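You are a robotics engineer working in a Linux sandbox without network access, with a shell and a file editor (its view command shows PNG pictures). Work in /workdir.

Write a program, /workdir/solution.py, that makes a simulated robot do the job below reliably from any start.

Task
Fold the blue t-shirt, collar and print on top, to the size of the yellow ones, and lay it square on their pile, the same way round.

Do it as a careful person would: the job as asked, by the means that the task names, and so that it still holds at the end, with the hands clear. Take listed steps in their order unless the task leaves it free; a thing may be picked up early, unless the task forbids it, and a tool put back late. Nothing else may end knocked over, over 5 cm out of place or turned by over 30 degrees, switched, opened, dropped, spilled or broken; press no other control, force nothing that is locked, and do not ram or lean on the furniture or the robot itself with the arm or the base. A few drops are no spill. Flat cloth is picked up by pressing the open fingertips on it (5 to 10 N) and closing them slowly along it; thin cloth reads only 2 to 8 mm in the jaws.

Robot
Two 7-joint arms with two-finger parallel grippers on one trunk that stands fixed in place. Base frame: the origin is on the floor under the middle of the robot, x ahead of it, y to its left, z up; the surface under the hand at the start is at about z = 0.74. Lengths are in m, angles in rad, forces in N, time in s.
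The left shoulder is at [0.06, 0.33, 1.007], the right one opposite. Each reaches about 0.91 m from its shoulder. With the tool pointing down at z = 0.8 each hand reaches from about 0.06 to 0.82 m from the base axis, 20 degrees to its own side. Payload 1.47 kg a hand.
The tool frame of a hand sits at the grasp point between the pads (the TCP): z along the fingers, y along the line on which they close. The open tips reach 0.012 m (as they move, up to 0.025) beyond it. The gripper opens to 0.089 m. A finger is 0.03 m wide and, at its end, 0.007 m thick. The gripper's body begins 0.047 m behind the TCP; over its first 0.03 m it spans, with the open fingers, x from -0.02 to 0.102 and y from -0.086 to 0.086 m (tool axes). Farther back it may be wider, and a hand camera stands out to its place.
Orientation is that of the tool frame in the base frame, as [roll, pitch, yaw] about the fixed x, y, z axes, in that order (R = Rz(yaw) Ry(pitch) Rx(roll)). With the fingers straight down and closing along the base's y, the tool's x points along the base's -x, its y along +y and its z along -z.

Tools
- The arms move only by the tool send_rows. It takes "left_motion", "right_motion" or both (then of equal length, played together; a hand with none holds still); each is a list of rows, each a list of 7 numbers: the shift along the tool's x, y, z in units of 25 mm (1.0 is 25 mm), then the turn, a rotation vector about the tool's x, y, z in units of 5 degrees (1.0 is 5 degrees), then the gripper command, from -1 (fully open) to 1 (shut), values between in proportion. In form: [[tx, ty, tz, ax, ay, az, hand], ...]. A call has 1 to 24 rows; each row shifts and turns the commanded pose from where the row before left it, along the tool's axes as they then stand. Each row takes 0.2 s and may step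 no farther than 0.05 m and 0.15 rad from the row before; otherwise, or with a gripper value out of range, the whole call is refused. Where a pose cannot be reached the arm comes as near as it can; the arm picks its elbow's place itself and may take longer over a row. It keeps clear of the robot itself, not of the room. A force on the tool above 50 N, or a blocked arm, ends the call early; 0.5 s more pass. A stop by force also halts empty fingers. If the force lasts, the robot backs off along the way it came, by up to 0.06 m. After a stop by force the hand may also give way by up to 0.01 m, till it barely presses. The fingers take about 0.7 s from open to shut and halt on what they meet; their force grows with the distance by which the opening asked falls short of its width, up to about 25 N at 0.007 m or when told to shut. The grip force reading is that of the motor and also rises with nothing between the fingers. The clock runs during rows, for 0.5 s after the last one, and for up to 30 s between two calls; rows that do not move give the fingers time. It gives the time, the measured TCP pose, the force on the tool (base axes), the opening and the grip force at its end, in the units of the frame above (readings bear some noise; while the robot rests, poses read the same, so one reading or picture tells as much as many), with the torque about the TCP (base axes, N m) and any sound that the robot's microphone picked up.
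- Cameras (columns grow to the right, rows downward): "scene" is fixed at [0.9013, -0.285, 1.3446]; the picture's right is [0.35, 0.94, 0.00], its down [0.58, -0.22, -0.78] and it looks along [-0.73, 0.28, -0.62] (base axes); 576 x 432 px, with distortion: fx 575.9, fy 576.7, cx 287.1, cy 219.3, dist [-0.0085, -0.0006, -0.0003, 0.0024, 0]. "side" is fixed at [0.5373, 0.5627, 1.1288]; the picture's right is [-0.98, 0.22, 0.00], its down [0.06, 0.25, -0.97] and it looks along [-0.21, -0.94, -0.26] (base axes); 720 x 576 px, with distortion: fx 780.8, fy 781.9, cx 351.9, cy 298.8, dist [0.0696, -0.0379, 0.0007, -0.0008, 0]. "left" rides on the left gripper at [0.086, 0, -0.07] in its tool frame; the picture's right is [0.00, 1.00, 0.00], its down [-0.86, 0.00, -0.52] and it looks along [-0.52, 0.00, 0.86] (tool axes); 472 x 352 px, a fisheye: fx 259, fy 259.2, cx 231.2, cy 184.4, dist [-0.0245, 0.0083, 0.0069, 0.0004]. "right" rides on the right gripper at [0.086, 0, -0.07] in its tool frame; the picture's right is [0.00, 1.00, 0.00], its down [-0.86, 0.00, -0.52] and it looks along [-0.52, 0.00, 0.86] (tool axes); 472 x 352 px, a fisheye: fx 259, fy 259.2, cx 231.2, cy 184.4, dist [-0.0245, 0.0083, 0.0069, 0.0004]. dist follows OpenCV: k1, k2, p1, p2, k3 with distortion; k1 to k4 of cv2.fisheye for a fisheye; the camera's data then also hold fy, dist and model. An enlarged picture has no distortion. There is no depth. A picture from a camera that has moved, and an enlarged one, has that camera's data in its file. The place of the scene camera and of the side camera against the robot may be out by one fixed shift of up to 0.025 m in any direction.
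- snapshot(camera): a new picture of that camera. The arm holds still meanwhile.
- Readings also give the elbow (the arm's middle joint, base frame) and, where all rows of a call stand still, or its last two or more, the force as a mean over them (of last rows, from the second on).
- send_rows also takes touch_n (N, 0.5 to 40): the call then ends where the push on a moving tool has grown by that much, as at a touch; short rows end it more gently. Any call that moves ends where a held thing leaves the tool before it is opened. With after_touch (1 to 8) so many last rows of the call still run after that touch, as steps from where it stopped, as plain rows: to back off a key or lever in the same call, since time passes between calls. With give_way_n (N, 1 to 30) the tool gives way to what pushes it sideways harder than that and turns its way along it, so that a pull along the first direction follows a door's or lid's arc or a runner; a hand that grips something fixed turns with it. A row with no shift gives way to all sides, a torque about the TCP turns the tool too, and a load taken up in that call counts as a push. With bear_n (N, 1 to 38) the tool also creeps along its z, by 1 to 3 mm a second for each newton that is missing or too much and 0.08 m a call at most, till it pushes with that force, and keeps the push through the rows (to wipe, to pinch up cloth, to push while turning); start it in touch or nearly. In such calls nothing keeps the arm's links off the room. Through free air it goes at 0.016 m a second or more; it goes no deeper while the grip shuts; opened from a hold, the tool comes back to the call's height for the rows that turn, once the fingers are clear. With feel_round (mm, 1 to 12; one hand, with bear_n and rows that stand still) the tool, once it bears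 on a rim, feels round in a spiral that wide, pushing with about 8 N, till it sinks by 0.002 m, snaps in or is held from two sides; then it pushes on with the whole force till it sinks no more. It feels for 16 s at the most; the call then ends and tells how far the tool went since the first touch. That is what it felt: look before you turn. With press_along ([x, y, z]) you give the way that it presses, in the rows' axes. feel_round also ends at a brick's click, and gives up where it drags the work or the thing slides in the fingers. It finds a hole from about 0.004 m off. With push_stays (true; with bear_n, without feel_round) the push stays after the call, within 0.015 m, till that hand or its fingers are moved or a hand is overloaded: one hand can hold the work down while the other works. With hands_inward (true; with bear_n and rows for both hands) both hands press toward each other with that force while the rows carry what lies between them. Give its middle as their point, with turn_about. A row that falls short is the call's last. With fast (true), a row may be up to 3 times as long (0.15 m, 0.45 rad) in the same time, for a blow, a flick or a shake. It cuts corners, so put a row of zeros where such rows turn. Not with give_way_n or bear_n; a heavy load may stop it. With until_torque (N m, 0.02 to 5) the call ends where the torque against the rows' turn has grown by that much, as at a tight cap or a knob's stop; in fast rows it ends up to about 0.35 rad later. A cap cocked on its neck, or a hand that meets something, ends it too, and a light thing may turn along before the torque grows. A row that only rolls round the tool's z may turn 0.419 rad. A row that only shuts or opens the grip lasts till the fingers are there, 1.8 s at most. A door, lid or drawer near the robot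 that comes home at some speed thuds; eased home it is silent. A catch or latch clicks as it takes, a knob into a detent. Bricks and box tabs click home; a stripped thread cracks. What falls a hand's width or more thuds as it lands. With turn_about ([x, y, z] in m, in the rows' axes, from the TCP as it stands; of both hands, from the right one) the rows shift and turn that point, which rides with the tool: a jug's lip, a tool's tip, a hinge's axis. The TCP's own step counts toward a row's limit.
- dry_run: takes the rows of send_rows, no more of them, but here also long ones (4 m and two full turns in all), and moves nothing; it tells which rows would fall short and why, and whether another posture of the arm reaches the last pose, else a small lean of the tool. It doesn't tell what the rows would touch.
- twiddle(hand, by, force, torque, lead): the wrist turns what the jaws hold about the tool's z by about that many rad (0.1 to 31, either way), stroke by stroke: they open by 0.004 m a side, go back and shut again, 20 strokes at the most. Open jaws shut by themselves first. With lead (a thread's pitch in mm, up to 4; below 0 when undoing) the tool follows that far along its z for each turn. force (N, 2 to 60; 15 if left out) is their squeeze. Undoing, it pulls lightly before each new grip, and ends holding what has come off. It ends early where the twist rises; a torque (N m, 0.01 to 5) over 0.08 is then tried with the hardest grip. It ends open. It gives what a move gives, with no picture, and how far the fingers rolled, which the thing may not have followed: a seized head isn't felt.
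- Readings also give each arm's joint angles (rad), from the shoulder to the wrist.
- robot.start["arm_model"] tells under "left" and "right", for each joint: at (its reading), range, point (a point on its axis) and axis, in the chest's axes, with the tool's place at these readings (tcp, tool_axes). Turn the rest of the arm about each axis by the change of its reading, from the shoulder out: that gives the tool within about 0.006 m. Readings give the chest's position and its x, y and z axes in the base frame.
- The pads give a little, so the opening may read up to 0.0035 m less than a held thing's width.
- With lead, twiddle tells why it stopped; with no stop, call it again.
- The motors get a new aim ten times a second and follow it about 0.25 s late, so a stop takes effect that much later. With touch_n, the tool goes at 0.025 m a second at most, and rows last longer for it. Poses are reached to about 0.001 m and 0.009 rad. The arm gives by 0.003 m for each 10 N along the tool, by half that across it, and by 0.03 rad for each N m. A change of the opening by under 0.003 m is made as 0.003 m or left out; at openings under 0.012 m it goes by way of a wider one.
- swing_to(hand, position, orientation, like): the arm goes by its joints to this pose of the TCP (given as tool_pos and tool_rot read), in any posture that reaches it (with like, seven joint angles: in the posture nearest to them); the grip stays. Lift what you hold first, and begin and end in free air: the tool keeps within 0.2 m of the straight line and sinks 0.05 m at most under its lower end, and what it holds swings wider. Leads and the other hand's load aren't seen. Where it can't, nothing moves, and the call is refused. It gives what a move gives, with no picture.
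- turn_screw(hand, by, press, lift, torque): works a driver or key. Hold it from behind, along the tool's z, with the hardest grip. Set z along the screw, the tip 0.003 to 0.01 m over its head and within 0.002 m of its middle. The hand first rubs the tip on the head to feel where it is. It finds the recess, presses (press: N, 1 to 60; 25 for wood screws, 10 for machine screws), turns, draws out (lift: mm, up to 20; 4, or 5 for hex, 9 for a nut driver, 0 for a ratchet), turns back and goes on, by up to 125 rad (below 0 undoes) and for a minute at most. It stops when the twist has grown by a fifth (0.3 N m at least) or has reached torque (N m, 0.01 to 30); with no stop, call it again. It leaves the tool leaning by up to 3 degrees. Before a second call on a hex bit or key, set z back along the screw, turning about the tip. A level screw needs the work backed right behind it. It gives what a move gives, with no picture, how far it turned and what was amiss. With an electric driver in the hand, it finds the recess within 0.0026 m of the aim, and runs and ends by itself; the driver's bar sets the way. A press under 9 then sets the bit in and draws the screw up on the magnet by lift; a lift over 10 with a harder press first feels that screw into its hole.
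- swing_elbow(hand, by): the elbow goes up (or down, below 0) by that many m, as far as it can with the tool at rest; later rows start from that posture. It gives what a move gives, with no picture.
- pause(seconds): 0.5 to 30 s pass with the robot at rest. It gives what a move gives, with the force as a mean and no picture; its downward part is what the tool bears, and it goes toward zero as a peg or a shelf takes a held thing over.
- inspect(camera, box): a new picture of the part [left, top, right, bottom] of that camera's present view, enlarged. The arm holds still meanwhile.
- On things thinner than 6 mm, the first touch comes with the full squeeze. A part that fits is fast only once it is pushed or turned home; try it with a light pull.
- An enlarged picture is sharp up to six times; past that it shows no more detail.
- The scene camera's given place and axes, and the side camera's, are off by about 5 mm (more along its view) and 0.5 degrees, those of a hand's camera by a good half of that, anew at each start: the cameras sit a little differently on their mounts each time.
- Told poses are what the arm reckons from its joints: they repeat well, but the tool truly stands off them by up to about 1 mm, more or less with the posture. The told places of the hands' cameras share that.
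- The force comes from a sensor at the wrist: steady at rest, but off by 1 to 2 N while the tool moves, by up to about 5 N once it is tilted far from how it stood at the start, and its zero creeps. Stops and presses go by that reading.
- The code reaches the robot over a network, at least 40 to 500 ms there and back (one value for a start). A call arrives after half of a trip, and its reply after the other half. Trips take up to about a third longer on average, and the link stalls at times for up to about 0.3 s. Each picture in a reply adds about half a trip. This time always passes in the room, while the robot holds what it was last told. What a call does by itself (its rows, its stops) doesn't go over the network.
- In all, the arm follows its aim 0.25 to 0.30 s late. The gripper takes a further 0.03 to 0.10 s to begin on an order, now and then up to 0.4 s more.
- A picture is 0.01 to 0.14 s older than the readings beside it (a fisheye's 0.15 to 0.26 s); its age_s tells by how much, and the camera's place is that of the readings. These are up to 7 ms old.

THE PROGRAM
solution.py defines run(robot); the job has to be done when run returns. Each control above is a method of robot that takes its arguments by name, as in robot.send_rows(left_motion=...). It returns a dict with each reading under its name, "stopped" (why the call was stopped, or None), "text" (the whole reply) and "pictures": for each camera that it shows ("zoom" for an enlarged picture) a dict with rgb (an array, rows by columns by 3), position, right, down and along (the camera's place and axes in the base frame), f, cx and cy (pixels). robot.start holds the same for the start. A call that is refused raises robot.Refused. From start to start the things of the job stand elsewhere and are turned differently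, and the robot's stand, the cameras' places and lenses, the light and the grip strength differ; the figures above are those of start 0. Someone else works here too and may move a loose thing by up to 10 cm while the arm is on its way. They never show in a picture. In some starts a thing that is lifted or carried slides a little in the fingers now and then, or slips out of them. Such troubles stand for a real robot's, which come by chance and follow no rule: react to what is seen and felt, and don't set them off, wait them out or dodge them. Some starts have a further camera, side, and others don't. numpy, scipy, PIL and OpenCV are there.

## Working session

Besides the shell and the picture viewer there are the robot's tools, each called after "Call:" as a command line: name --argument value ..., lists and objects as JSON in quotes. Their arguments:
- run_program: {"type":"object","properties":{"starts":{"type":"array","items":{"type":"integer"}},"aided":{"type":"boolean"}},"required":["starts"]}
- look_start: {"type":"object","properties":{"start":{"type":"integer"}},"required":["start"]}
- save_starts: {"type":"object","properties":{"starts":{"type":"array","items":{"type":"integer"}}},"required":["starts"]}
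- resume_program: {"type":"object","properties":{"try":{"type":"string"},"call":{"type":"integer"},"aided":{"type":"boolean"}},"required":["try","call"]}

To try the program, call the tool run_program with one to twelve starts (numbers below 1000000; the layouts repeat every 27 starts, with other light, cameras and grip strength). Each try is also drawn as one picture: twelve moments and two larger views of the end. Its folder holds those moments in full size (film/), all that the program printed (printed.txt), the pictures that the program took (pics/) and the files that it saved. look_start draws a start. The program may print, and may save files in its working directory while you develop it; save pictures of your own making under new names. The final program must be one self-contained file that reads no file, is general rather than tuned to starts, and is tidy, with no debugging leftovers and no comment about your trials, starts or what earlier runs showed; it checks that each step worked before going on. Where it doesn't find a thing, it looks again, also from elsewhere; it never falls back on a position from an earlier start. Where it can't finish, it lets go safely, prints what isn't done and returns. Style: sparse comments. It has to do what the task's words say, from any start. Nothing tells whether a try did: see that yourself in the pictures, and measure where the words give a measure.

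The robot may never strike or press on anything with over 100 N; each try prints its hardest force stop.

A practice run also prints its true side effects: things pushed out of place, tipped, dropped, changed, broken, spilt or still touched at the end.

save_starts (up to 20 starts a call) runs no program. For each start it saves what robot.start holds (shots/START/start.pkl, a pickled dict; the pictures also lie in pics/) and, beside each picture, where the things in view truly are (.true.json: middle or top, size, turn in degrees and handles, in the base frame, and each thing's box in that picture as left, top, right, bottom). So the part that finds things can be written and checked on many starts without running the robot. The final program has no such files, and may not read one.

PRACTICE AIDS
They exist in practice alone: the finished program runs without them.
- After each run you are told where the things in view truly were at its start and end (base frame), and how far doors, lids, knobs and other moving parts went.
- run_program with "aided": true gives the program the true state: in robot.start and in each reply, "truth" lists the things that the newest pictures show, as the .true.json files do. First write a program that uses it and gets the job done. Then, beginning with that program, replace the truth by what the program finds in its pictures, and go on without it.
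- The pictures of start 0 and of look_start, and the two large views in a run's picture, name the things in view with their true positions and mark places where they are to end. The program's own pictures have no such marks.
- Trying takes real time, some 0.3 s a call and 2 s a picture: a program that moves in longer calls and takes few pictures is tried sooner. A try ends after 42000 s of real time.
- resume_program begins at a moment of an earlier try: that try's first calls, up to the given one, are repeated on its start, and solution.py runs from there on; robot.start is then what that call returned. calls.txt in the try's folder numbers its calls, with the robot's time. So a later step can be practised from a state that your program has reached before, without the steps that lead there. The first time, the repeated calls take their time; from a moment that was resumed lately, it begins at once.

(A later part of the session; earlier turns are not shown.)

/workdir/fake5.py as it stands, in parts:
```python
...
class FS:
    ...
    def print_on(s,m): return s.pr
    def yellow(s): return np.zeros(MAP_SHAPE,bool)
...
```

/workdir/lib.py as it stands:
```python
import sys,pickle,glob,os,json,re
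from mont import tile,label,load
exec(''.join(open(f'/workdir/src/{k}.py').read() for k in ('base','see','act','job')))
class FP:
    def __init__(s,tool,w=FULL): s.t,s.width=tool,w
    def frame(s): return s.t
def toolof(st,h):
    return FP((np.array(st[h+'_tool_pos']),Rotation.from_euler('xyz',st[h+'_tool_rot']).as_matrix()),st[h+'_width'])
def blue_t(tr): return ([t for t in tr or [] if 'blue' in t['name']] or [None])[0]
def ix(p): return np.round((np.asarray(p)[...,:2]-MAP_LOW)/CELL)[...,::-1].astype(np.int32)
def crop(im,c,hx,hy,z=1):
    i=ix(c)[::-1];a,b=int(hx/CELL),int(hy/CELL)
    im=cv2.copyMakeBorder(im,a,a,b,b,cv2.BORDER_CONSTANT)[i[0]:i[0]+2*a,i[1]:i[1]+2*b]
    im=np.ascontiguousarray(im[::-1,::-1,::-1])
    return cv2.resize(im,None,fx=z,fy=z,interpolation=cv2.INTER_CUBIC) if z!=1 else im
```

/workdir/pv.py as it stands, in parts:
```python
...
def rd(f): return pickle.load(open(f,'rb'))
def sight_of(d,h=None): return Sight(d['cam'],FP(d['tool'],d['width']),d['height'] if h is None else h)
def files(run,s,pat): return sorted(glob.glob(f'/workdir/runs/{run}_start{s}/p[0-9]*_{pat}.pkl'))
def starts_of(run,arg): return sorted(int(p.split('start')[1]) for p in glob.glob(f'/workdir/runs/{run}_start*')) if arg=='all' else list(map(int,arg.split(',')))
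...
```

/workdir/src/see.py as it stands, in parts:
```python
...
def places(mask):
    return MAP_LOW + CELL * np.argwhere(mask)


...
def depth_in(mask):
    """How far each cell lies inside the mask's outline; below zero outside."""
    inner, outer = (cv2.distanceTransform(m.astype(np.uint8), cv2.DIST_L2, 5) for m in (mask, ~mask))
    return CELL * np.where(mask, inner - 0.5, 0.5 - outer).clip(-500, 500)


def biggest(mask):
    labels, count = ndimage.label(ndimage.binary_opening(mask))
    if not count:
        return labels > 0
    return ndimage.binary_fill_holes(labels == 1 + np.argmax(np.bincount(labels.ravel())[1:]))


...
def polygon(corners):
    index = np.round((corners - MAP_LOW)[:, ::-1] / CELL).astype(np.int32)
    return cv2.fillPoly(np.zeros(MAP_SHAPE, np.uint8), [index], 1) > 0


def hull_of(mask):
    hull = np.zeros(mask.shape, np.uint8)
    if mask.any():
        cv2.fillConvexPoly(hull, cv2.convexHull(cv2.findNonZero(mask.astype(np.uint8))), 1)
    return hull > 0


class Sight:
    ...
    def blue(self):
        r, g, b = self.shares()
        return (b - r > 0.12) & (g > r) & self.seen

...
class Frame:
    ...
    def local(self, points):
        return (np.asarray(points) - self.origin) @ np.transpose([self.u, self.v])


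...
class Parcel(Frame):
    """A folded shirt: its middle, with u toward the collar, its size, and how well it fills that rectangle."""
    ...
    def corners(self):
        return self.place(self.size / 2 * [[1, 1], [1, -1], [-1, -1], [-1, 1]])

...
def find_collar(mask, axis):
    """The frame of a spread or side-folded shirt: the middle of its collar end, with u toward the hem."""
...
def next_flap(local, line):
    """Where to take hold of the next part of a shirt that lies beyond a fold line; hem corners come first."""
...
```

View /workdir/v/strip.png

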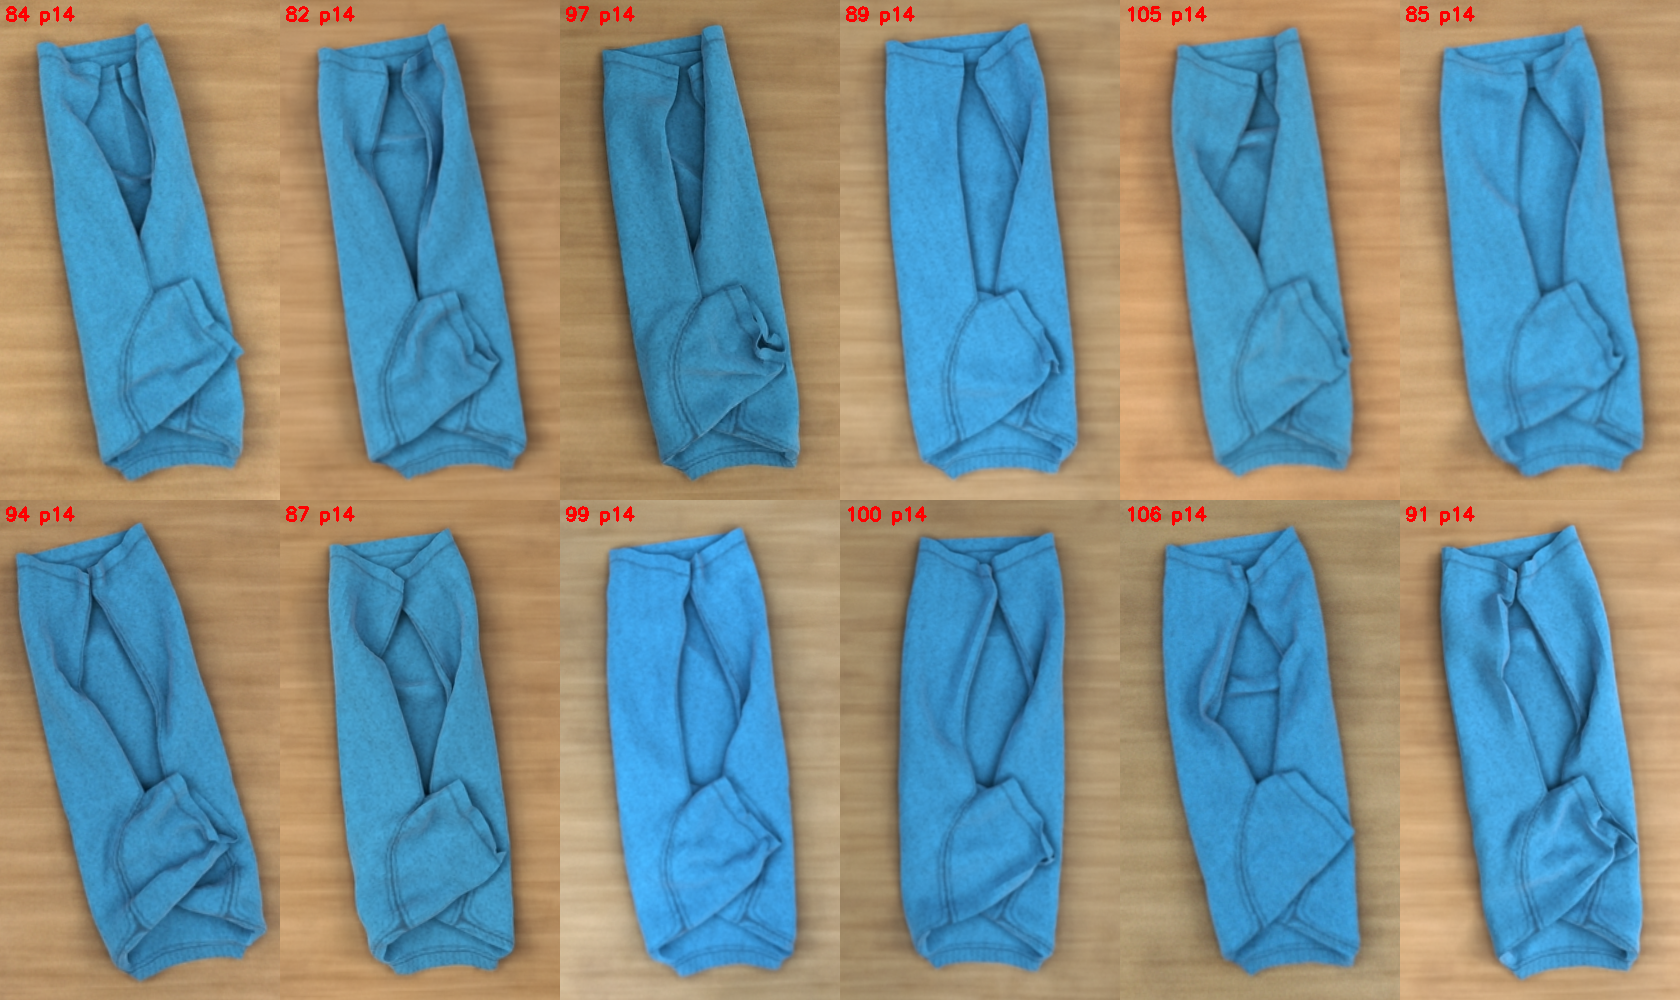

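View /workdir/v/a.png

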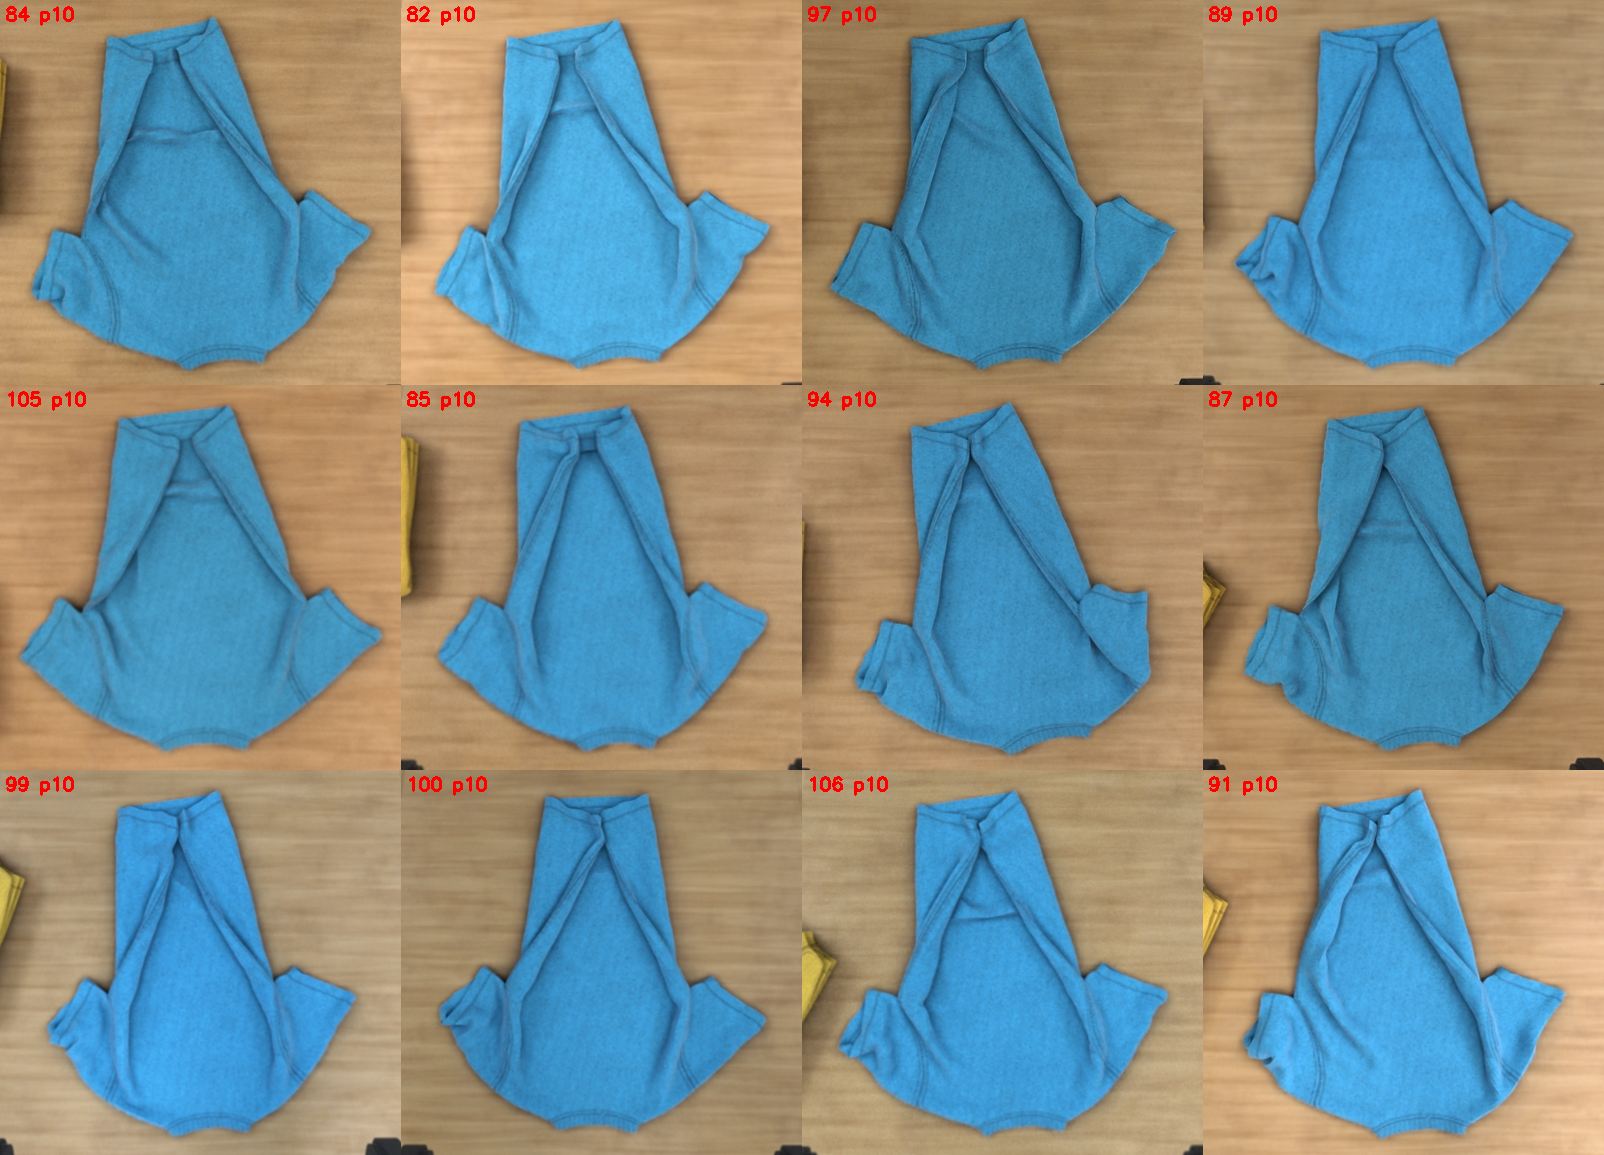

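View /workdir/v/ov.png

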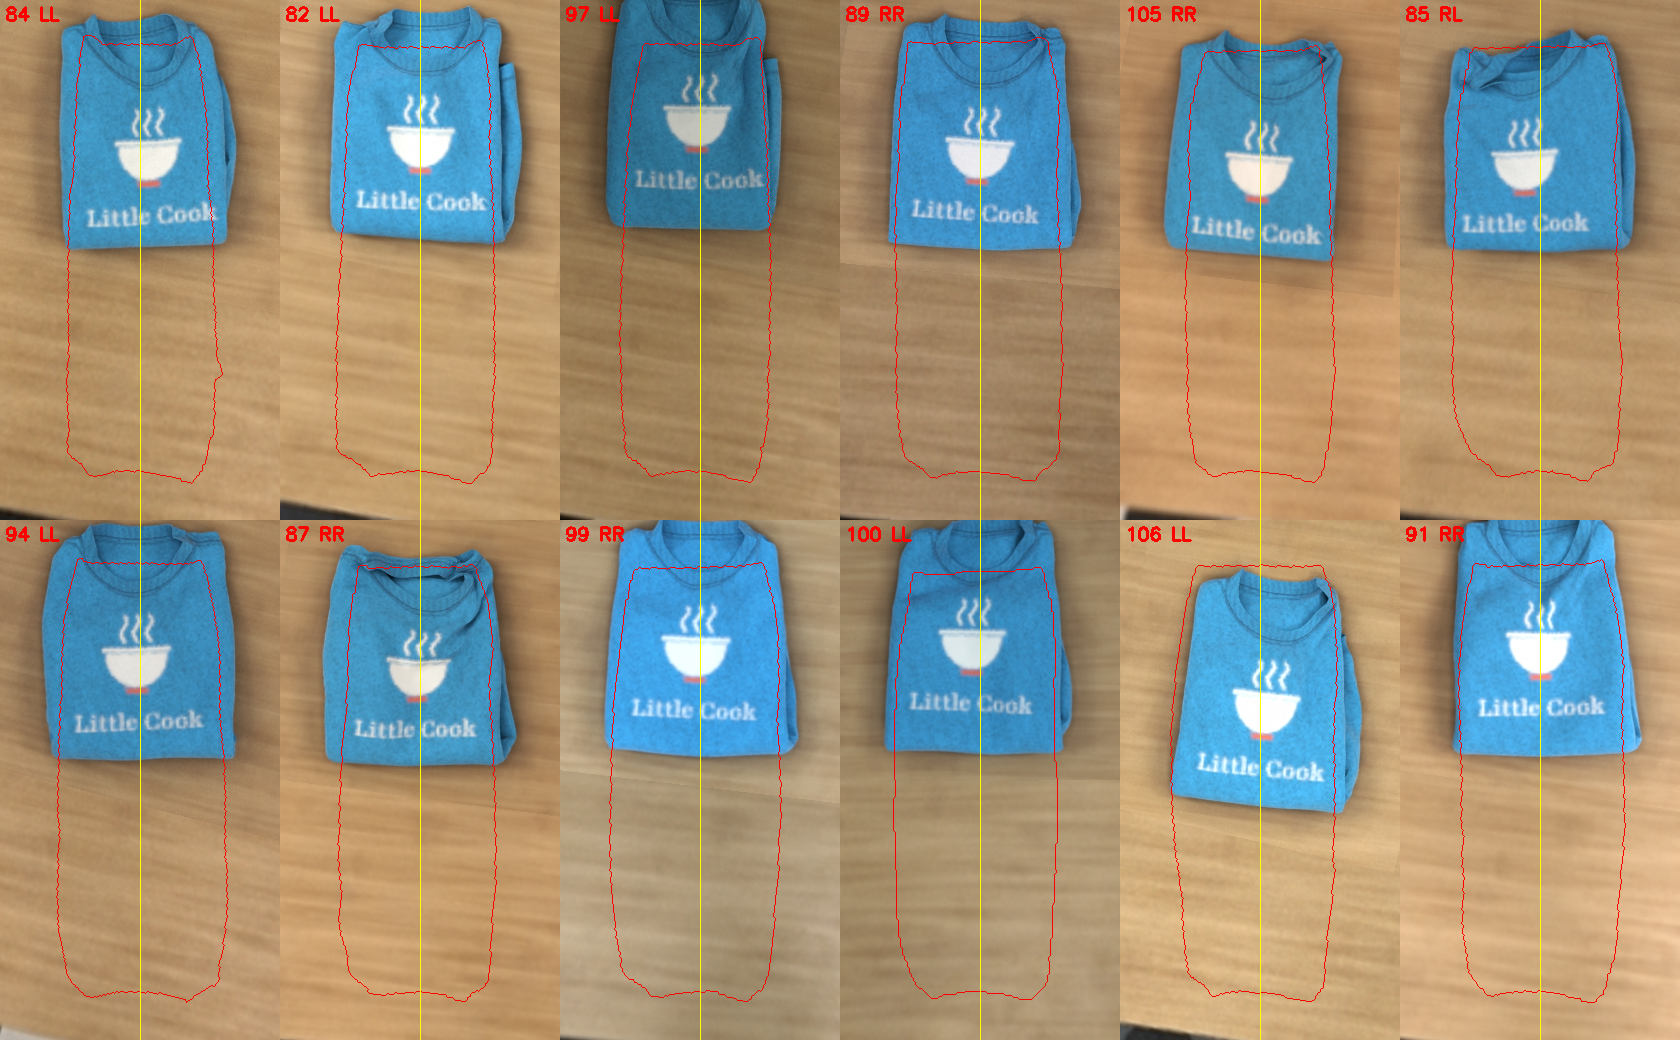

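```bash
cd /workdir && cat > t8.py <<'E'
from pv import *
rows=[]
for run in ('012','014','015'):
  for s in starts_of(run,'all'):
    log=open(f'runs/{run}_start{s}/log.txt').read().split('\n')
    Vv=eval([l for l in log if l.startswith('VAR')][0][4:])
    ang=np.radians(float([l for l in log if l.startswith('ROOM')][-1].split()[-1]))
    fs=files(run,s,'fold_sides_blue')[:3]
    if len(fs)<3: continue
    Ls=[]
    for f in fs:
        S=sight_of(rd(f));m=biggest(S.blue());F,_=find_collar(m,ang);Ls.append(F.local(places(m)))
    line=0.0945-Vv['line']
    for k,sd in ((0,-1),(1,1)):
        fl=next_flap(Ls[k],line)
        if fl is None or np.sign(fl[1])!=sd: continue
        u,v=fl;v=abs(v);sh=Vv['shift'] if run!='012' else np.interp(v,[.19,.225],[0,Vv['shift']])
        end=2*line-(v-0.009)
        L=Ls[k+1];e=[(sd*L[abs(L[:,0]-x)<0.006,1]).max() for x in (0.04,0.12,0.2,0.3)]
        rows.append((int(run),s,sd,u,v,u+sh,end,*e))
R=np.array(rows);np.save('/tmp/R.npy',R)
for r in R: print('%d %3d %2d tip %.3f %.3f end %.3f %.3f edges %.3f %.3f %.3f %.3f'%tuple(r))
ok=R[:,4]>0.195
for j,n in zip(range(7,11),(0.04,0.12,0.2,0.3)):
    A=np.c_[np.ones(len(R)),R[:,2],R[:,3]-.13,R[:,4]-.22,R[:,5]-.11,R[:,6]+.06][ok];c=np.linalg.lstsq(A,R[ok,j],rcond=None)[0]
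    print(n,'const side utip vtip uend vend',c.round(3),'res %.4f'%np.std(A@c-R[ok,j]))
E
python t8.py
```

```text
12  42 -1 tip 0.104 0.182 end 0.104 -0.032 edges 0.060 0.068 0.070 0.074
12  42  1 tip 0.141 0.225 end 0.106 -0.075 edges 0.083 0.085 0.081 0.076
12  44 -1 tip 0.085 0.172 end 0.085 -0.008 edges 0.073 0.078 0.082 0.093
12  44  1 tip 0.137 0.230 end 0.102 -0.066 edges 0.070 0.072 0.072 0.069
12  46 -1 tip 0.131 0.230 end 0.096 -0.066 edges 0.067 0.072 0.073 0.070
12  46  1 tip 0.136 0.221 end 0.105 -0.057 edges 0.083 0.084 0.079 0.075
12  47 -1 tip 0.129 0.236 end 0.094 -0.086 edges 0.072 0.073 0.072 0.070
12  47  1 tip 0.134 0.225 end 0.099 -0.075 edges 0.066 0.065 0.065 0.063
12  48 -1 tip 0.124 0.232 end 0.114 -0.082 edges 0.059 0.067 0.071 0.075
12  48  1 tip 0.134 0.235 end 0.124 -0.085 edges 0.074 0.077 0.080 0.078
12  50 -1 tip 0.148 0.209 end 0.142 -0.059 edges 0.066 0.075 0.083 0.086
12  50  1 tip 0.135 0.226 end 0.125 -0.076 edges 0.067 0.077 0.081 0.082
12  54 -1 tip 0.146 0.208 end 0.141 -0.044 edges 0.071 0.081 0.083 0.085
12  54  1 tip 0.140 0.216 end 0.133 -0.052 edges 0.082 0.089 0.095 0.096
12  61 -1 tip 0.120 0.220 end 0.112 -0.056 edges 0.074 0.078 0.081 0.081
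12  61  1 tip 0.143 0.212 end 0.136 -0.048 edges 0.077 0.086 0.091 0.091
12  63 -1 tip 0.118 0.240 end 0.083 -0.076 edges 0.077 0.075 0.072 0.072
12  63  1 tip 0.129 0.226 end 0.094 -0.062 edges 0.083 0.079 0.078 0.071
12  66 -1 tip 0.124 0.224 end 0.090 -0.074 edges 0.073 0.073 0.071 0.072
12  66  1 tip 0.141 0.210 end 0.121 -0.060 edges 0.074 0.081 0.078 0.073
12  73 -1 tip 0.139 0.231 end 0.129 -0.081 edges 0.062 0.070 0.075 0.078
12  73  1 tip 0.127 0.224 end 0.117 -0.074 edges 0.071 0.075 0.077 0.077
12  74 -1 tip 0.125 0.234 end 0.115 -0.070 edges 0.065 0.069 0.070 0.071
12  74  1 tip 0.137 0.231 end 0.127 -0.067 edges 0.076 0.080 0.085 0.087
14  82 -1 tip 0.147 0.214 end 0.147 -0.040 edges 0.064 0.074 0.080 0.089
14  82  1 tip 0.147 0.214 end 0.147 -0.040 edges 0.084 0.089 0.102 0.090
14  83 -1 tip 0.142 0.212 end 0.127 -0.038 edges 0.082 0.090 0.093 0.088
14  83  1 tip 0.149 0.218 end 0.134 -0.044 edges 0.080 0.092 0.091 0.085
14  85 -1 tip 0.137 0.222 end 0.137 -0.060 edges 0.076 0.084 0.087 0.091
14  85  1 tip 0.150 0.211 end 0.150 -0.049 edges 0.068 0.079 0.085 0.087
14  86 -1 tip 0.147 0.214 end 0.135 -0.052 edges 0.073 0.086 0.088 0.084
14  86  1 tip 0.149 0.208 end 0.137 -0.046 edges 0.091 0.084 0.080 0.081
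14  87 -1 tip 0.157 0.204 end 0.157 -0.030 edges 0.071 0.082 0.090 0.082
14  87  1 tip 0.148 0.215 end 0.148 -0.041 edges 0.074 0.087 0.092 0.081
14  89 -1 tip 0.143 0.225 end 0.128 -0.051 edges 0.084 0.087 0.083 0.089
14  89  1 tip 0.148 0.211 end 0.133 -0.037 edges 0.089 0.097 0.100 0.091
14  91 -1 tip 0.167 0.190 end 0.167 -0.028 edges 0.072 0.088 0.095 0.086
14  91  1 tip 0.140 0.207 end 0.140 -0.045 edges 0.063 0.076 0.080 0.084
14  92 -1 tip 0.151 0.218 end 0.139 -0.056 edges 0.067 0.074 0.081 0.085
14  92  1 tip 0.157 0.198 end 0.145 -0.036 edges 0.084 0.096 0.097 0.084
14  95 -1 tip 0.158 0.202 end 0.158 -0.028 edges 0.073 0.086 0.095 0.083
14  95  1 tip 0.153 0.197 end 0.153 -0.023 edges 0.079 0.090 0.089 0.079
14 100 -1 tip 0.149 0.215 end 0.134 -0.041 edges 0.075 0.082 0.086 0.085
14 100  1 tip 0.143 0.195 end 0.128 -0.021 edges 0.083 0.097 0.098 0.091
14 103 -1 tip 0.136 0.227 end 0.136 -0.065 edges 0.070 0.080 0.084 0.088
14 103  1 tip 0.144 0.218 end 0.144 -0.056 edges 0.075 0.084 0.090 0.092
14 107 -1 tip 0.145 0.219 end 0.133 -0.057 edges 0.070 0.076 0.081 0.081
14 107  1 tip 0.160 0.199 end 0.148 -0.037 edges 0.076 0.089 0.094 0.086
15  82 -1 tip 0.141 0.220 end 0.109 -0.060 edges 0.071 0.074 0.074 0.072
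15  82  1 tip 0.137 0.211 end 0.105 -0.051 edges 0.084 0.084 0.081 0.076
15  84 -1 tip 0.137 0.218 end 0.105 -0.058 edges 0.070 0.075 0.075 0.073
15  84  1 tip 0.145 0.222 end 0.113 -0.062 edges 0.073 0.072 0.072 0.068
15  85 -1 tip 0.143 0.211 end 0.111 -0.051 edges 0.078 0.080 0.078 0.076
15  85  1 tip 0.145 0.212 end 0.113 -0.052 edges 0.076 0.088 0.089 0.085
15  87 -1 tip 0.148 0.204 end 0.128 -0.054 edges 0.072 0.076 0.076 0.072
15  87  1 tip 0.130 0.209 end 0.110 -0.059 edges 0.074 0.080 0.081 0.074
15  89 -1 tip 0.150 0.223 end 0.118 -0.063 edges 0.080 0.083 0.082 0.078
15  89  1 tip 0.152 0.210 end 0.120 -0.050 edges 0.080 0.084 0.084 0.083
15  91 -1 tip 0.152 0.209 end 0.132 -0.059 edges 0.073 0.080 0.083 0.082
15  91  1 tip 0.149 0.208 end 0.129 -0.058 edges 0.073 0.077 0.079 0.082
15  94 -1 tip 0.150 0.171 end 0.130 -0.021 edges 0.081 0.087 0.086 0.081
15  94  1 tip 0.144 0.220 end 0.124 -0.070 edges 0.076 0.083 0.083 0.080
15  97 -1 tip 0.141 0.225 end 0.109 -0.065 edges 0.064 0.069 0.070 0.068
15  97  1 tip 0.142 0.219 end 0.110 -0.059 edges 0.076 0.080 0.079 0.075
15  99 -1 tip 0.152 0.206 end 0.132 -0.056 edges 0.074 0.079 0.082 0.079
15  99  1 tip 0.153 0.191 end 0.133 -0.041 edges 0.080 0.090 0.090 0.087
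15 100 -1 tip 0.143 0.216 end 0.123 -0.066 edges 0.067 0.073 0.074 0.074
15 100  1 tip 0.147 0.201 end 0.127 -0.051 edges 0.077 0.084 0.087 0.084
15 105 -1 tip 0.127 0.238 end 0.095 -0.078 edges 0.068 0.071 0.069 0.069
15 105  1 tip 0.143 0.220 end 0.111 -0.060 edges 0.069 0.073 0.075 0.071
15 106 -1 tip 0.145 0.213 end 0.125 -0.063 edges 0.062 0.069 0.072 0.074
15 106  1 tip 0.148 0.215 end 0.128 -0.065 edges 0.074 0.081 0.089 0.087
0.04 const side utip vtip uend vend [ 0.074  0.003  0.165  0.188 -0.182  0.351] res 0.0051
0.12 const side utip vtip uend vend [0.078 0.002 0.035 0.104 0.007 0.368] res 0.0046
0.2 const side utip vtip uend vend [ 0.079  0.002 -0.038  0.132  0.205  0.325] res 0.0045
0.3 const side utip vtip uend vend [ 0.077  0.001 -0.207  0.111  0.345  0.147] res 0.0047
```

```bash
cd /workdir && cat > t9.py <<'E'
from pv import *
def meas(S,m):
    P=Parcel(S,m);b=P.local(places(biggest(S.print_on(m))).mean(0));L=P.local(P.points)
    return '%3d = %3d + %3d v%3d'%(1000*P.size[0],1000*(b[0]+P.size[0]/2),1000*(P.size[0]/2-b[0]),1000*b[1])
for run in ('012','014','015'):
  for s in starts_of(run,'all'):
    fs=files(run,s,'stack_blue')+files(run,s,'do_blue')
    if len(fs)<2: continue
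    S=sight_of(rd(fs[0]));T=sight_of(rd(fs[-1]));Y=sight_of(rd(files(run,s,'measure_pile_yellow')[-1]),0.028)
    print(run,'%3d'%s,'parcel',meas(S,biggest(S.blue())),'| final',meas(T,biggest(T.blue())),'| yellow',meas(Y,hull_of(biggest(Y.yellow()&(depth_in(polygon(Parcel(T,biggest(T.blue())).corners()))>-0.05)))))
E
python t9.py
```

```text
012  42 parcel 211 =  82 + 128 v 10 | final 218 =  76 + 141 v  4 | yellow 231 =  85 + 145 v  0
012  44 parcel 218 =  72 + 145 v 22 | final 214 =  61 + 152 v 21 | yellow 227 =  82 + 145 v  0
012  47 parcel 227 =  89 + 137 v  1 | final 226 =  81 + 144 v -3 | yellow 226 =  81 + 144 v  0
012  48 parcel 226 =  93 + 132 v -1 | final 224 =  85 + 139 v  8 | yellow 229 =  82 + 146 v  0
012  50 parcel 220 =  83 + 136 v  5 | final 219 =  78 + 140 v  6 | yellow 226 =  80 + 145 v  0
012  54 parcel 236 =  93 + 143 v  7 | final 223 =  86 + 136 v 13 | yellow 230 =  83 + 146 v  0
012  61 parcel 237 =  92 + 144 v  4 | final 225 =  84 + 140 v  5 | yellow 228 =  82 + 146 v  0
012  63 parcel 216 =  78 + 137 v  0 | final 209 =  71 + 138 v -2 | yellow 227 =  86 + 140 v -1
012  66 parcel 226 =  84 + 141 v -2 | final 220 =  81 + 139 v  7 | yellow 223 =  80 + 143 v  0
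012  73 parcel 226 =  89 + 137 v  8 | final 223 =  82 + 140 v  4 | yellow 230 =  82 + 147 v  0
012  74 parcel 232 =  91 + 140 v  3 | final 223 =  86 + 137 v 11 | yellow 229 =  82 + 147 v  0
014  82 parcel 212 =  79 + 132 v  0 | final 211 =  72 + 138 v -1 | yellow 226 =  81 + 145 v  0
014  83 parcel 213 =  89 + 124 v  7 | final 218 =  80 + 137 v  6 | yellow 228 =  81 + 147 v  0
014  85 parcel 229 =  98 + 130 v  0 | final 217 =  89 + 128 v  1 | yellow 223 =  79 + 144 v -2
014  86 parcel 219 =  72 + 147 v  4 | final 213 =  65 + 148 v -3 | yellow 227 =  82 + 145 v -3
014  87 parcel 216 =  82 + 133 v  8 | final 212 =  76 + 135 v  9 | yellow 224 =  81 + 143 v -1
014  89 parcel 232 =  93 + 139 v  3 | final 226 =  88 + 138 v 10 | yellow 228 =  82 + 146 v  0
014  91 parcel 227 =  90 + 137 v  4 | final 220 =  71 + 148 v 11 | yellow 231 =  83 + 148 v  0
014  92 parcel 217 =  81 + 136 v 10 | final 217 =  77 + 140 v 11 | yellow 223 =  80 + 143 v -1
014  95 parcel 230 =  89 + 141 v  9 | final 222 =  82 + 139 v 10 | yellow 227 =  82 + 144 v  0
014 100 parcel 224 =  89 + 135 v 11 | final 220 =  81 + 138 v  5 | yellow 225 =  81 + 144 v  0
014 103 parcel 209 =  70 + 139 v  9 | final 215 =  66 + 149 v  9 | yellow 226 =  80 + 145 v  0
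014 107 parcel 232 =  96 + 136 v  0 | final 228 =  90 + 137 v -7 | yellow 227 =  81 + 145 v  1
015  82 parcel 231 = 100 + 131 v  6 | final 221 =  89 + 131 v  7 | yellow 227 =  81 + 145 v  0
015  84 parcel 229 =  90 + 138 v  0 | final 223 =  84 + 138 v -2 | yellow 225 =  80 + 145 v -1
015  85 parcel 217 =  88 + 129 v 14 | final 209 =  88 + 121 v 11 | yellow 223 =  79 + 144 v -2
015  87 parcel 219 =  93 + 125 v  0 | final 222 =  81 + 140 v  2 | yellow 224 =  81 + 143 v  0
015  89 parcel 229 =  90 + 138 v  7 | final 219 =  84 + 135 v  3 | yellow 228 =  82 + 146 v -1
015  91 parcel 245 = 106 + 138 v  3 | final 234 =  94 + 139 v  1 | yellow 231 =  83 + 148 v  0
015  94 parcel 234 =  95 + 139 v  2 | final 228 =  85 + 143 v 12 | yellow 228 =  82 + 146 v  0
015  97 parcel 243 = 104 + 138 v -2 | final 234 =  97 + 137 v -2 | yellow 227 =  81 + 145 v -1
015  99 parcel 235 = 101 + 134 v  5 | final 229 =  90 + 139 v  7 | yellow 225 =  88 + 137 v  0
015 100 parcel 236 = 106 + 129 v  5 | final 235 =  96 + 139 v  9 | yellow 225 =  80 + 144 v  0
015 105 parcel 213 =  86 + 126 v -3 | final 212 =  82 + 129 v -7 | yellow 224 =  80 + 143 v -2
015 106 parcel 231 =  95 + 135 v  8 | final 225 =  83 + 141 v  6 | yellow 227 =  82 + 145 v -1
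```

```bash
cd /workdir && wc -l src/*.py && cat build.sh && cat src/base.py
```

```text
   98 src/act.py
  265 src/base.py
   78 src/dev.py
   22 src/e1.py
   35 src/e2.py
  149 src/e3.py
  205 src/e4.py
  199 src/e5.py
  181 src/e6.py
  339 src/job.py
   30 src/k1.py
  284 src/see.py
    4 src/var.py
 1889 total
cd /workdir; cat src/base.py src/see.py src/act.py src/job.py src/var.py src/dev.py > solution.py
"""Folds the blue t-shirt and lays it on the pile of yellow ones."""
import cv2
import numpy as np
from scipy import ndimage
from scipy.spatial.transform import Rotation

HANDS = ('left', 'right')
OTHER = {'left': 'right', 'right': 'left'}
SIDE = {'left': 1, 'right': -1}
SHOULDER = {h: np.array([0.06, 0.33 * SIDE[h], 1.007]) for h in HANDS}
HOME = {h: np.array([0.3, 0.47 * SIDE[h], 1.15]) for h in HANDS}
TIP = 0.025          # shut fingertips beyond the TCP
FULL = 0.089         # widest opening
WRIST_REACH = 0.638  # shoulder to wrist, with a margin
TABLE_Z = 0.74
CELL = 0.002
MAP_LOW, MAP_SHAPE = np.array([0.1, -0.9]), (480, 900)

# The flat shirt, measured from the middle of its collar end: toward the hem, and to one side.
LENGTH, HEM = 0.435, 0.316
COLLAR = [(0.008, 0.0), (0.005, 0.025), (0.0, 0.048), (0.010, 0.062), (0.019, 0.078)]
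FLANK = [(0.04, 0.127), (0.12, 0.24), (0.19, 0.2), (0.18, 0.16), (LENGTH, HEM / 2)]


class Trouble(Exception):
    """A step did not work."""


def unit(v):
    v = np.asarray(v, float)
    return v / (np.linalg.norm(v) + 1e-12)


def heading(angle):
    return np.array([np.cos(angle), np.sin(angle)])


def angle_of(v):
    return float(np.arctan2(v[1], v[0]))


def perp(v):
    return np.array([-v[1], v[0]])


def wrap(angle, period=2 * np.pi):
    return (angle + period / 2) % period - period / 2


def at(xy, height):
    return np.array([xy[0], xy[1], TABLE_Z + height])


def dist(p, q):
    return float(np.linalg.norm(np.asarray(p) - np.asarray(q)))


# ---------------------------------------------------------------- arms

def tool_axes(yaw, lean):
    """Fingers down and turned by yaw, then tipped so that they point toward the level vector lean (rad)."""
    tipped = Rotation.from_rotvec([lean[1], -lean[0], 0.0]) * Rotation.from_rotvec([0.0, 0.0, yaw])
    return tipped.as_matrix() @ np.diag([-1.0, 1.0, -1.0])


def azimuth(hand, p):
    return angle_of(np.asarray(p)[:2] - SHOULDER[hand][:2])


def arm_length(hand, xy):
    return np.linalg.norm(np.asarray(xy) - SHOULDER[hand][:2], axis=-1)


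def wrist_span(hand, tip, lean):
    tilt = np.linalg.norm(lean)
    z = np.array([*(unit(lean) * np.sin(tilt)), -np.cos(tilt)])
    back = tip - 0.272 * z - SHOULDER[hand]
    along = back @ z
    return float(np.hypot(along, np.linalg.norm(back - along * z) - 0.076))


def lean_to_reach(hand, tip, lean=(0.0, 0.0), way=None):
    """That lean, with the least added along way (away from the shoulder by default) that brings tip within reach."""
    out = heading(azimuth(hand, tip))
    way = out if way is None else way * np.sign(way @ out)
    best = None
    for more in np.arange(0.0, 1.3, 0.025):
        tried = np.asarray(lean, float) + more * way
        span = wrist_span(hand, tip, tried)
        if best is not None and span > best[0]:
            break
        best = span, tried
        if span <= WRIST_REACH:
            break
    return best[1]


def yaw_range(hand, p):
    return sorted(azimuth(hand, p) + SIDE[hand] * np.array([0.3, 5.85]))


class Pose:
    """Where the fingertips are, how the hand is turned and how wide it is open; None keeps or derives a value."""

    def __init__(self, tip=None, yaw=None, lean=None, width=None):
        self.tip, self.yaw, self.lean, self.width = tip, yaw, lean, width

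    def after(self, hand, before):
        tip = before.tip if self.tip is None else np.asarray(self.tip, float)
        yaw = np.clip(before.yaw if self.yaw is None else self.yaw, *yaw_range(hand, tip))
        lean = self.lean
        if lean is None:
            lean = before.lean if self.tip is None else (0.0, 0.0)
        return Pose(tip, yaw, lean_to_reach(hand, tip, lean), before.width if self.width is None else self.width)

    def toward(self, other, t):
        return Pose(*(a + t * (b - a) for a, b in zip(vars(self).values(), vars(other).values())))

    def apart(self, other):
        return dist(self.tip, other.tip) + 0.05 * (abs(self.yaw - other.yaw) + dist(self.lean, other.lean))

    def frame(self):
        axes = tool_axes(self.yaw, self.lean)
        return self.tip - TIP * axes[:, 2], axes


def row_between(a, b):
    (p, r), (q, s) = a.frame(), b.frame()
    turn = Rotation.from_matrix(r.T @ s).as_rotvec()
    grip = np.clip(1 - 2 * b.width / FULL, -1, 1)
    return [float(v) for v in (*(r.T @ (q - p) / 0.025), *(turn / np.radians(5)), grip)]


def body_of(hand, pose):
    """Balls (centres, radii) that cover the hand and its arm."""
    _, axes = pose.frame()
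    y = pose.width / 2
    pairs = [(y, -0.012, 0.014), (y + 0.008, -0.04, 0.022), (y + 0.018, -0.075, 0.026),
             (0.02, -0.115, 0.042), (0.05, -0.19, 0.02)]
    balls = np.array([(0, s * b[0], *b[1:]) for b in pairs for s in (-1, 1)]
                     + [(0.086, 0, -0.098, 0.028), (0.05, 0, -0.125, 0.02), (-0.04, 0, -0.14, 0.028),
                        (0, 0, -0.165, 0.055), (0, 0, -0.22, 0.06), (0, 0, -0.272, 0.06)])
    centres = pose.tip + balls[:, :3] @ axes.T
    shoulder, z = SHOULDER[hand], axes[:, 2]
    back = shoulder - centres[-1]
    wrist = centres[-1] + 0.076 * unit(back - (back @ z) * z)
    span, way = min(dist(wrist, shoulder), 0.648), unit(wrist - shoulder)
    along = (span ** 2 + 0.298 ** 2 - 0.351 ** 2) / (2 * span)
    elbow = shoulder + along * way + np.sqrt(max(0.298 ** 2 - along ** 2, 0)) * unit([0, 0, 1] - way[2] * way)
    return np.vstack([centres, np.linspace(wrist, elbow, 5)]), np.r_[balls[:, 3], np.linspace(0.065, 0.11, 5)]


def gap_between(poses):
    (a, ra), (b, rb) = (body_of(h, poses[h]) for h in HANDS)
    return float((np.linalg.norm(a[:, None] - b, axis=-1) - ra[:, None] - rb).min())


def plan(now, ways, step=0.048, turn=0.14):
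    """The poses of both hands, row by row, through their equally long ways, and the row that ends each leg."""
    path, ends = [now], []
    for goals in zip(*ways.values()):
        last = path[-1]
        goals = {h: g.after(h, last[h]) for h, g in zip(ways, goals)}
        count = 1
        for h, g in goals.items():
            tipping, turning = dist(g.lean, last[h].lean), abs(g.yaw - last[h].yaw)
            count = max(count, (dist(g.tip, last[h].tip) + TIP * tipping) / step,
                        (np.hypot(turning, tipping) + 0.3 * min(turning, tipping)) / turn)
        count = int(np.ceil(count))
        path += [{h: p.toward(goals.get(h, p), k / count) for h, p in last.items()} for k in range(1, count + 1)]
        ends.append(len(path) - 1)
    return path, ends


def keeps_clear(path, margin=0.0):
    return min(map(gap_between, path[1:])) > min(margin, gap_between(path[0]) - 0.003)


def can_take(hand, pose):
    centres, radii = body_of(hand, pose)
    over_table = (centres[4:, 2] - radii[4:]).min() > TABLE_Z + 0.005
    return over_table and wrist_span(hand, pose.tip, pose.lean) < WRIST_REACH + 0.005


def feasible(ways, margin=0.01):
    """Whether the hands can go on along these ways from their first poses."""
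    parked = {h: Pose(HOME[h] + [0, 0.25 * SIDE[h], 0], SIDE[h] * np.pi, np.zeros(2), 0.0) for h in HANDS}
    path = plan(parked, {h: way[:1] for h, way in ways.items()})[0][-1:]
    path = plan(path[0], ways)[0]
    return all(gap_between(poses) > margin and all(can_take(h, poses[h]) for h in ways) for poses in path)


class Arms:
    def __init__(self, robot):
        self.robot = robot
        self.last = robot.start
        self.asked = {h: self.opening(h) if self.opening(h) > 0.025 else 0.0 for h in HANDS}

    def call(self, name, **args):
        try:
            reply = getattr(self.robot, name)(**args)
        except self.robot.Refused as refusal:
            raise Trouble(f'{name} was refused: {refusal}')
        if 'left_tool_pos' in reply:
            self.last = reply
        return reply

    def opening(self, hand):
        return self.last[hand + '_width']

    def holds(self, hand):
        return self.asked[hand] < 0.001 and self.opening(hand) > 0.0005

    def pose(self, hand):
        axes = Rotation.from_euler('xyz', self.last[hand + '_tool_rot']).as_matrix()
        z = axes[:, 2]
        tip = np.array(self.last[hand + '_tool_pos']) + TIP * z
        lean = unit(z[:2]) * np.arccos(np.clip(-z[2], -1, 1))
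        rest = Rotation.from_rotvec([-lean[1], lean[0], 0.0]).as_matrix() @ axes
        near = azimuth(hand, tip) + SIDE[hand] * (np.pi + self.last[hand + '_joint angles'][6])
        return Pose(tip, near + wrap(angle_of(-rest[:, 0]) - near), lean, self.asked[hand])

    def poses(self):
        return {h: self.pose(h) for h in HANDS}

    def send(self, rows, **options):
        reply = self.call('send_rows', **{h + '_motion': r for h, r in rows.items()}, **options)
        for h, r in rows.items():
            self.asked[h] = (1 - r[-1][6]) * FULL / 2
        return reply.get('stopped')

    def jaws(self, hands, widths, **options):
        return self.send({h: [[0.0] * 6 + [float(1 - 2 * w / FULL)] for w in widths] for h in hands}, **options)

    def move(self, ways, step=0.048, turn=0.14, **options):
        """ways: for each hand an equally long list of poses. Where a row falls short, it goes on from there."""
        for _ in range(4):
            path, ends = plan(self.poses(), ways, step, turn)
            if not keeps_clear(path):
                raise Trouble('the arms would meet')
            for first in range(0, len(path) - 1, 24):
                part = path[first:first + 25]
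                stopped = self.send({h: [row_between(a[h], b[h]) for a, b in zip(part, part[1:])] for h in ways}, **options)
                if stopped and 'touch_n' in options and 'left the tool' not in stopped:
                    return
                if stopped:
                    raise Trouble(stopped)
                now = self.poses()
                misses = [max(now[h].apart(poses[h]) for h in ways) for poses in part]
                if misses[-1] > 0.02:
                    break
            else:
                return
            passed = min(np.searchsorted(ends, first + np.argmin(misses) + 1, 'right'), len(ends) - 1)
            ways = {h: [path[k][h] for k in ends[passed:]] for h in ways}
        raise Trouble('a hand did not get to its place')

    def straighten(self, hand):
        """Swings an elbow that has drifted sideways back over the arm, where the joints have most room."""
        pose = self.pose(hand)
        out = azimuth(hand, pose.tip)
        like = [-SIDE[hand] * out, 0.0, 0.0, 1.7, 0.0, 1.6, SIDE[hand] * (pose.yaw - out) - np.pi]
        if abs(self.last[hand + '_joint angles'][0] - like[0]) > 0.5:
            self.call('swing_to', hand=hand, position=self.last[hand + '_tool_pos'],
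                      orientation=self.last[hand + '_tool_rot'], like=[float(q) for q in like])
```

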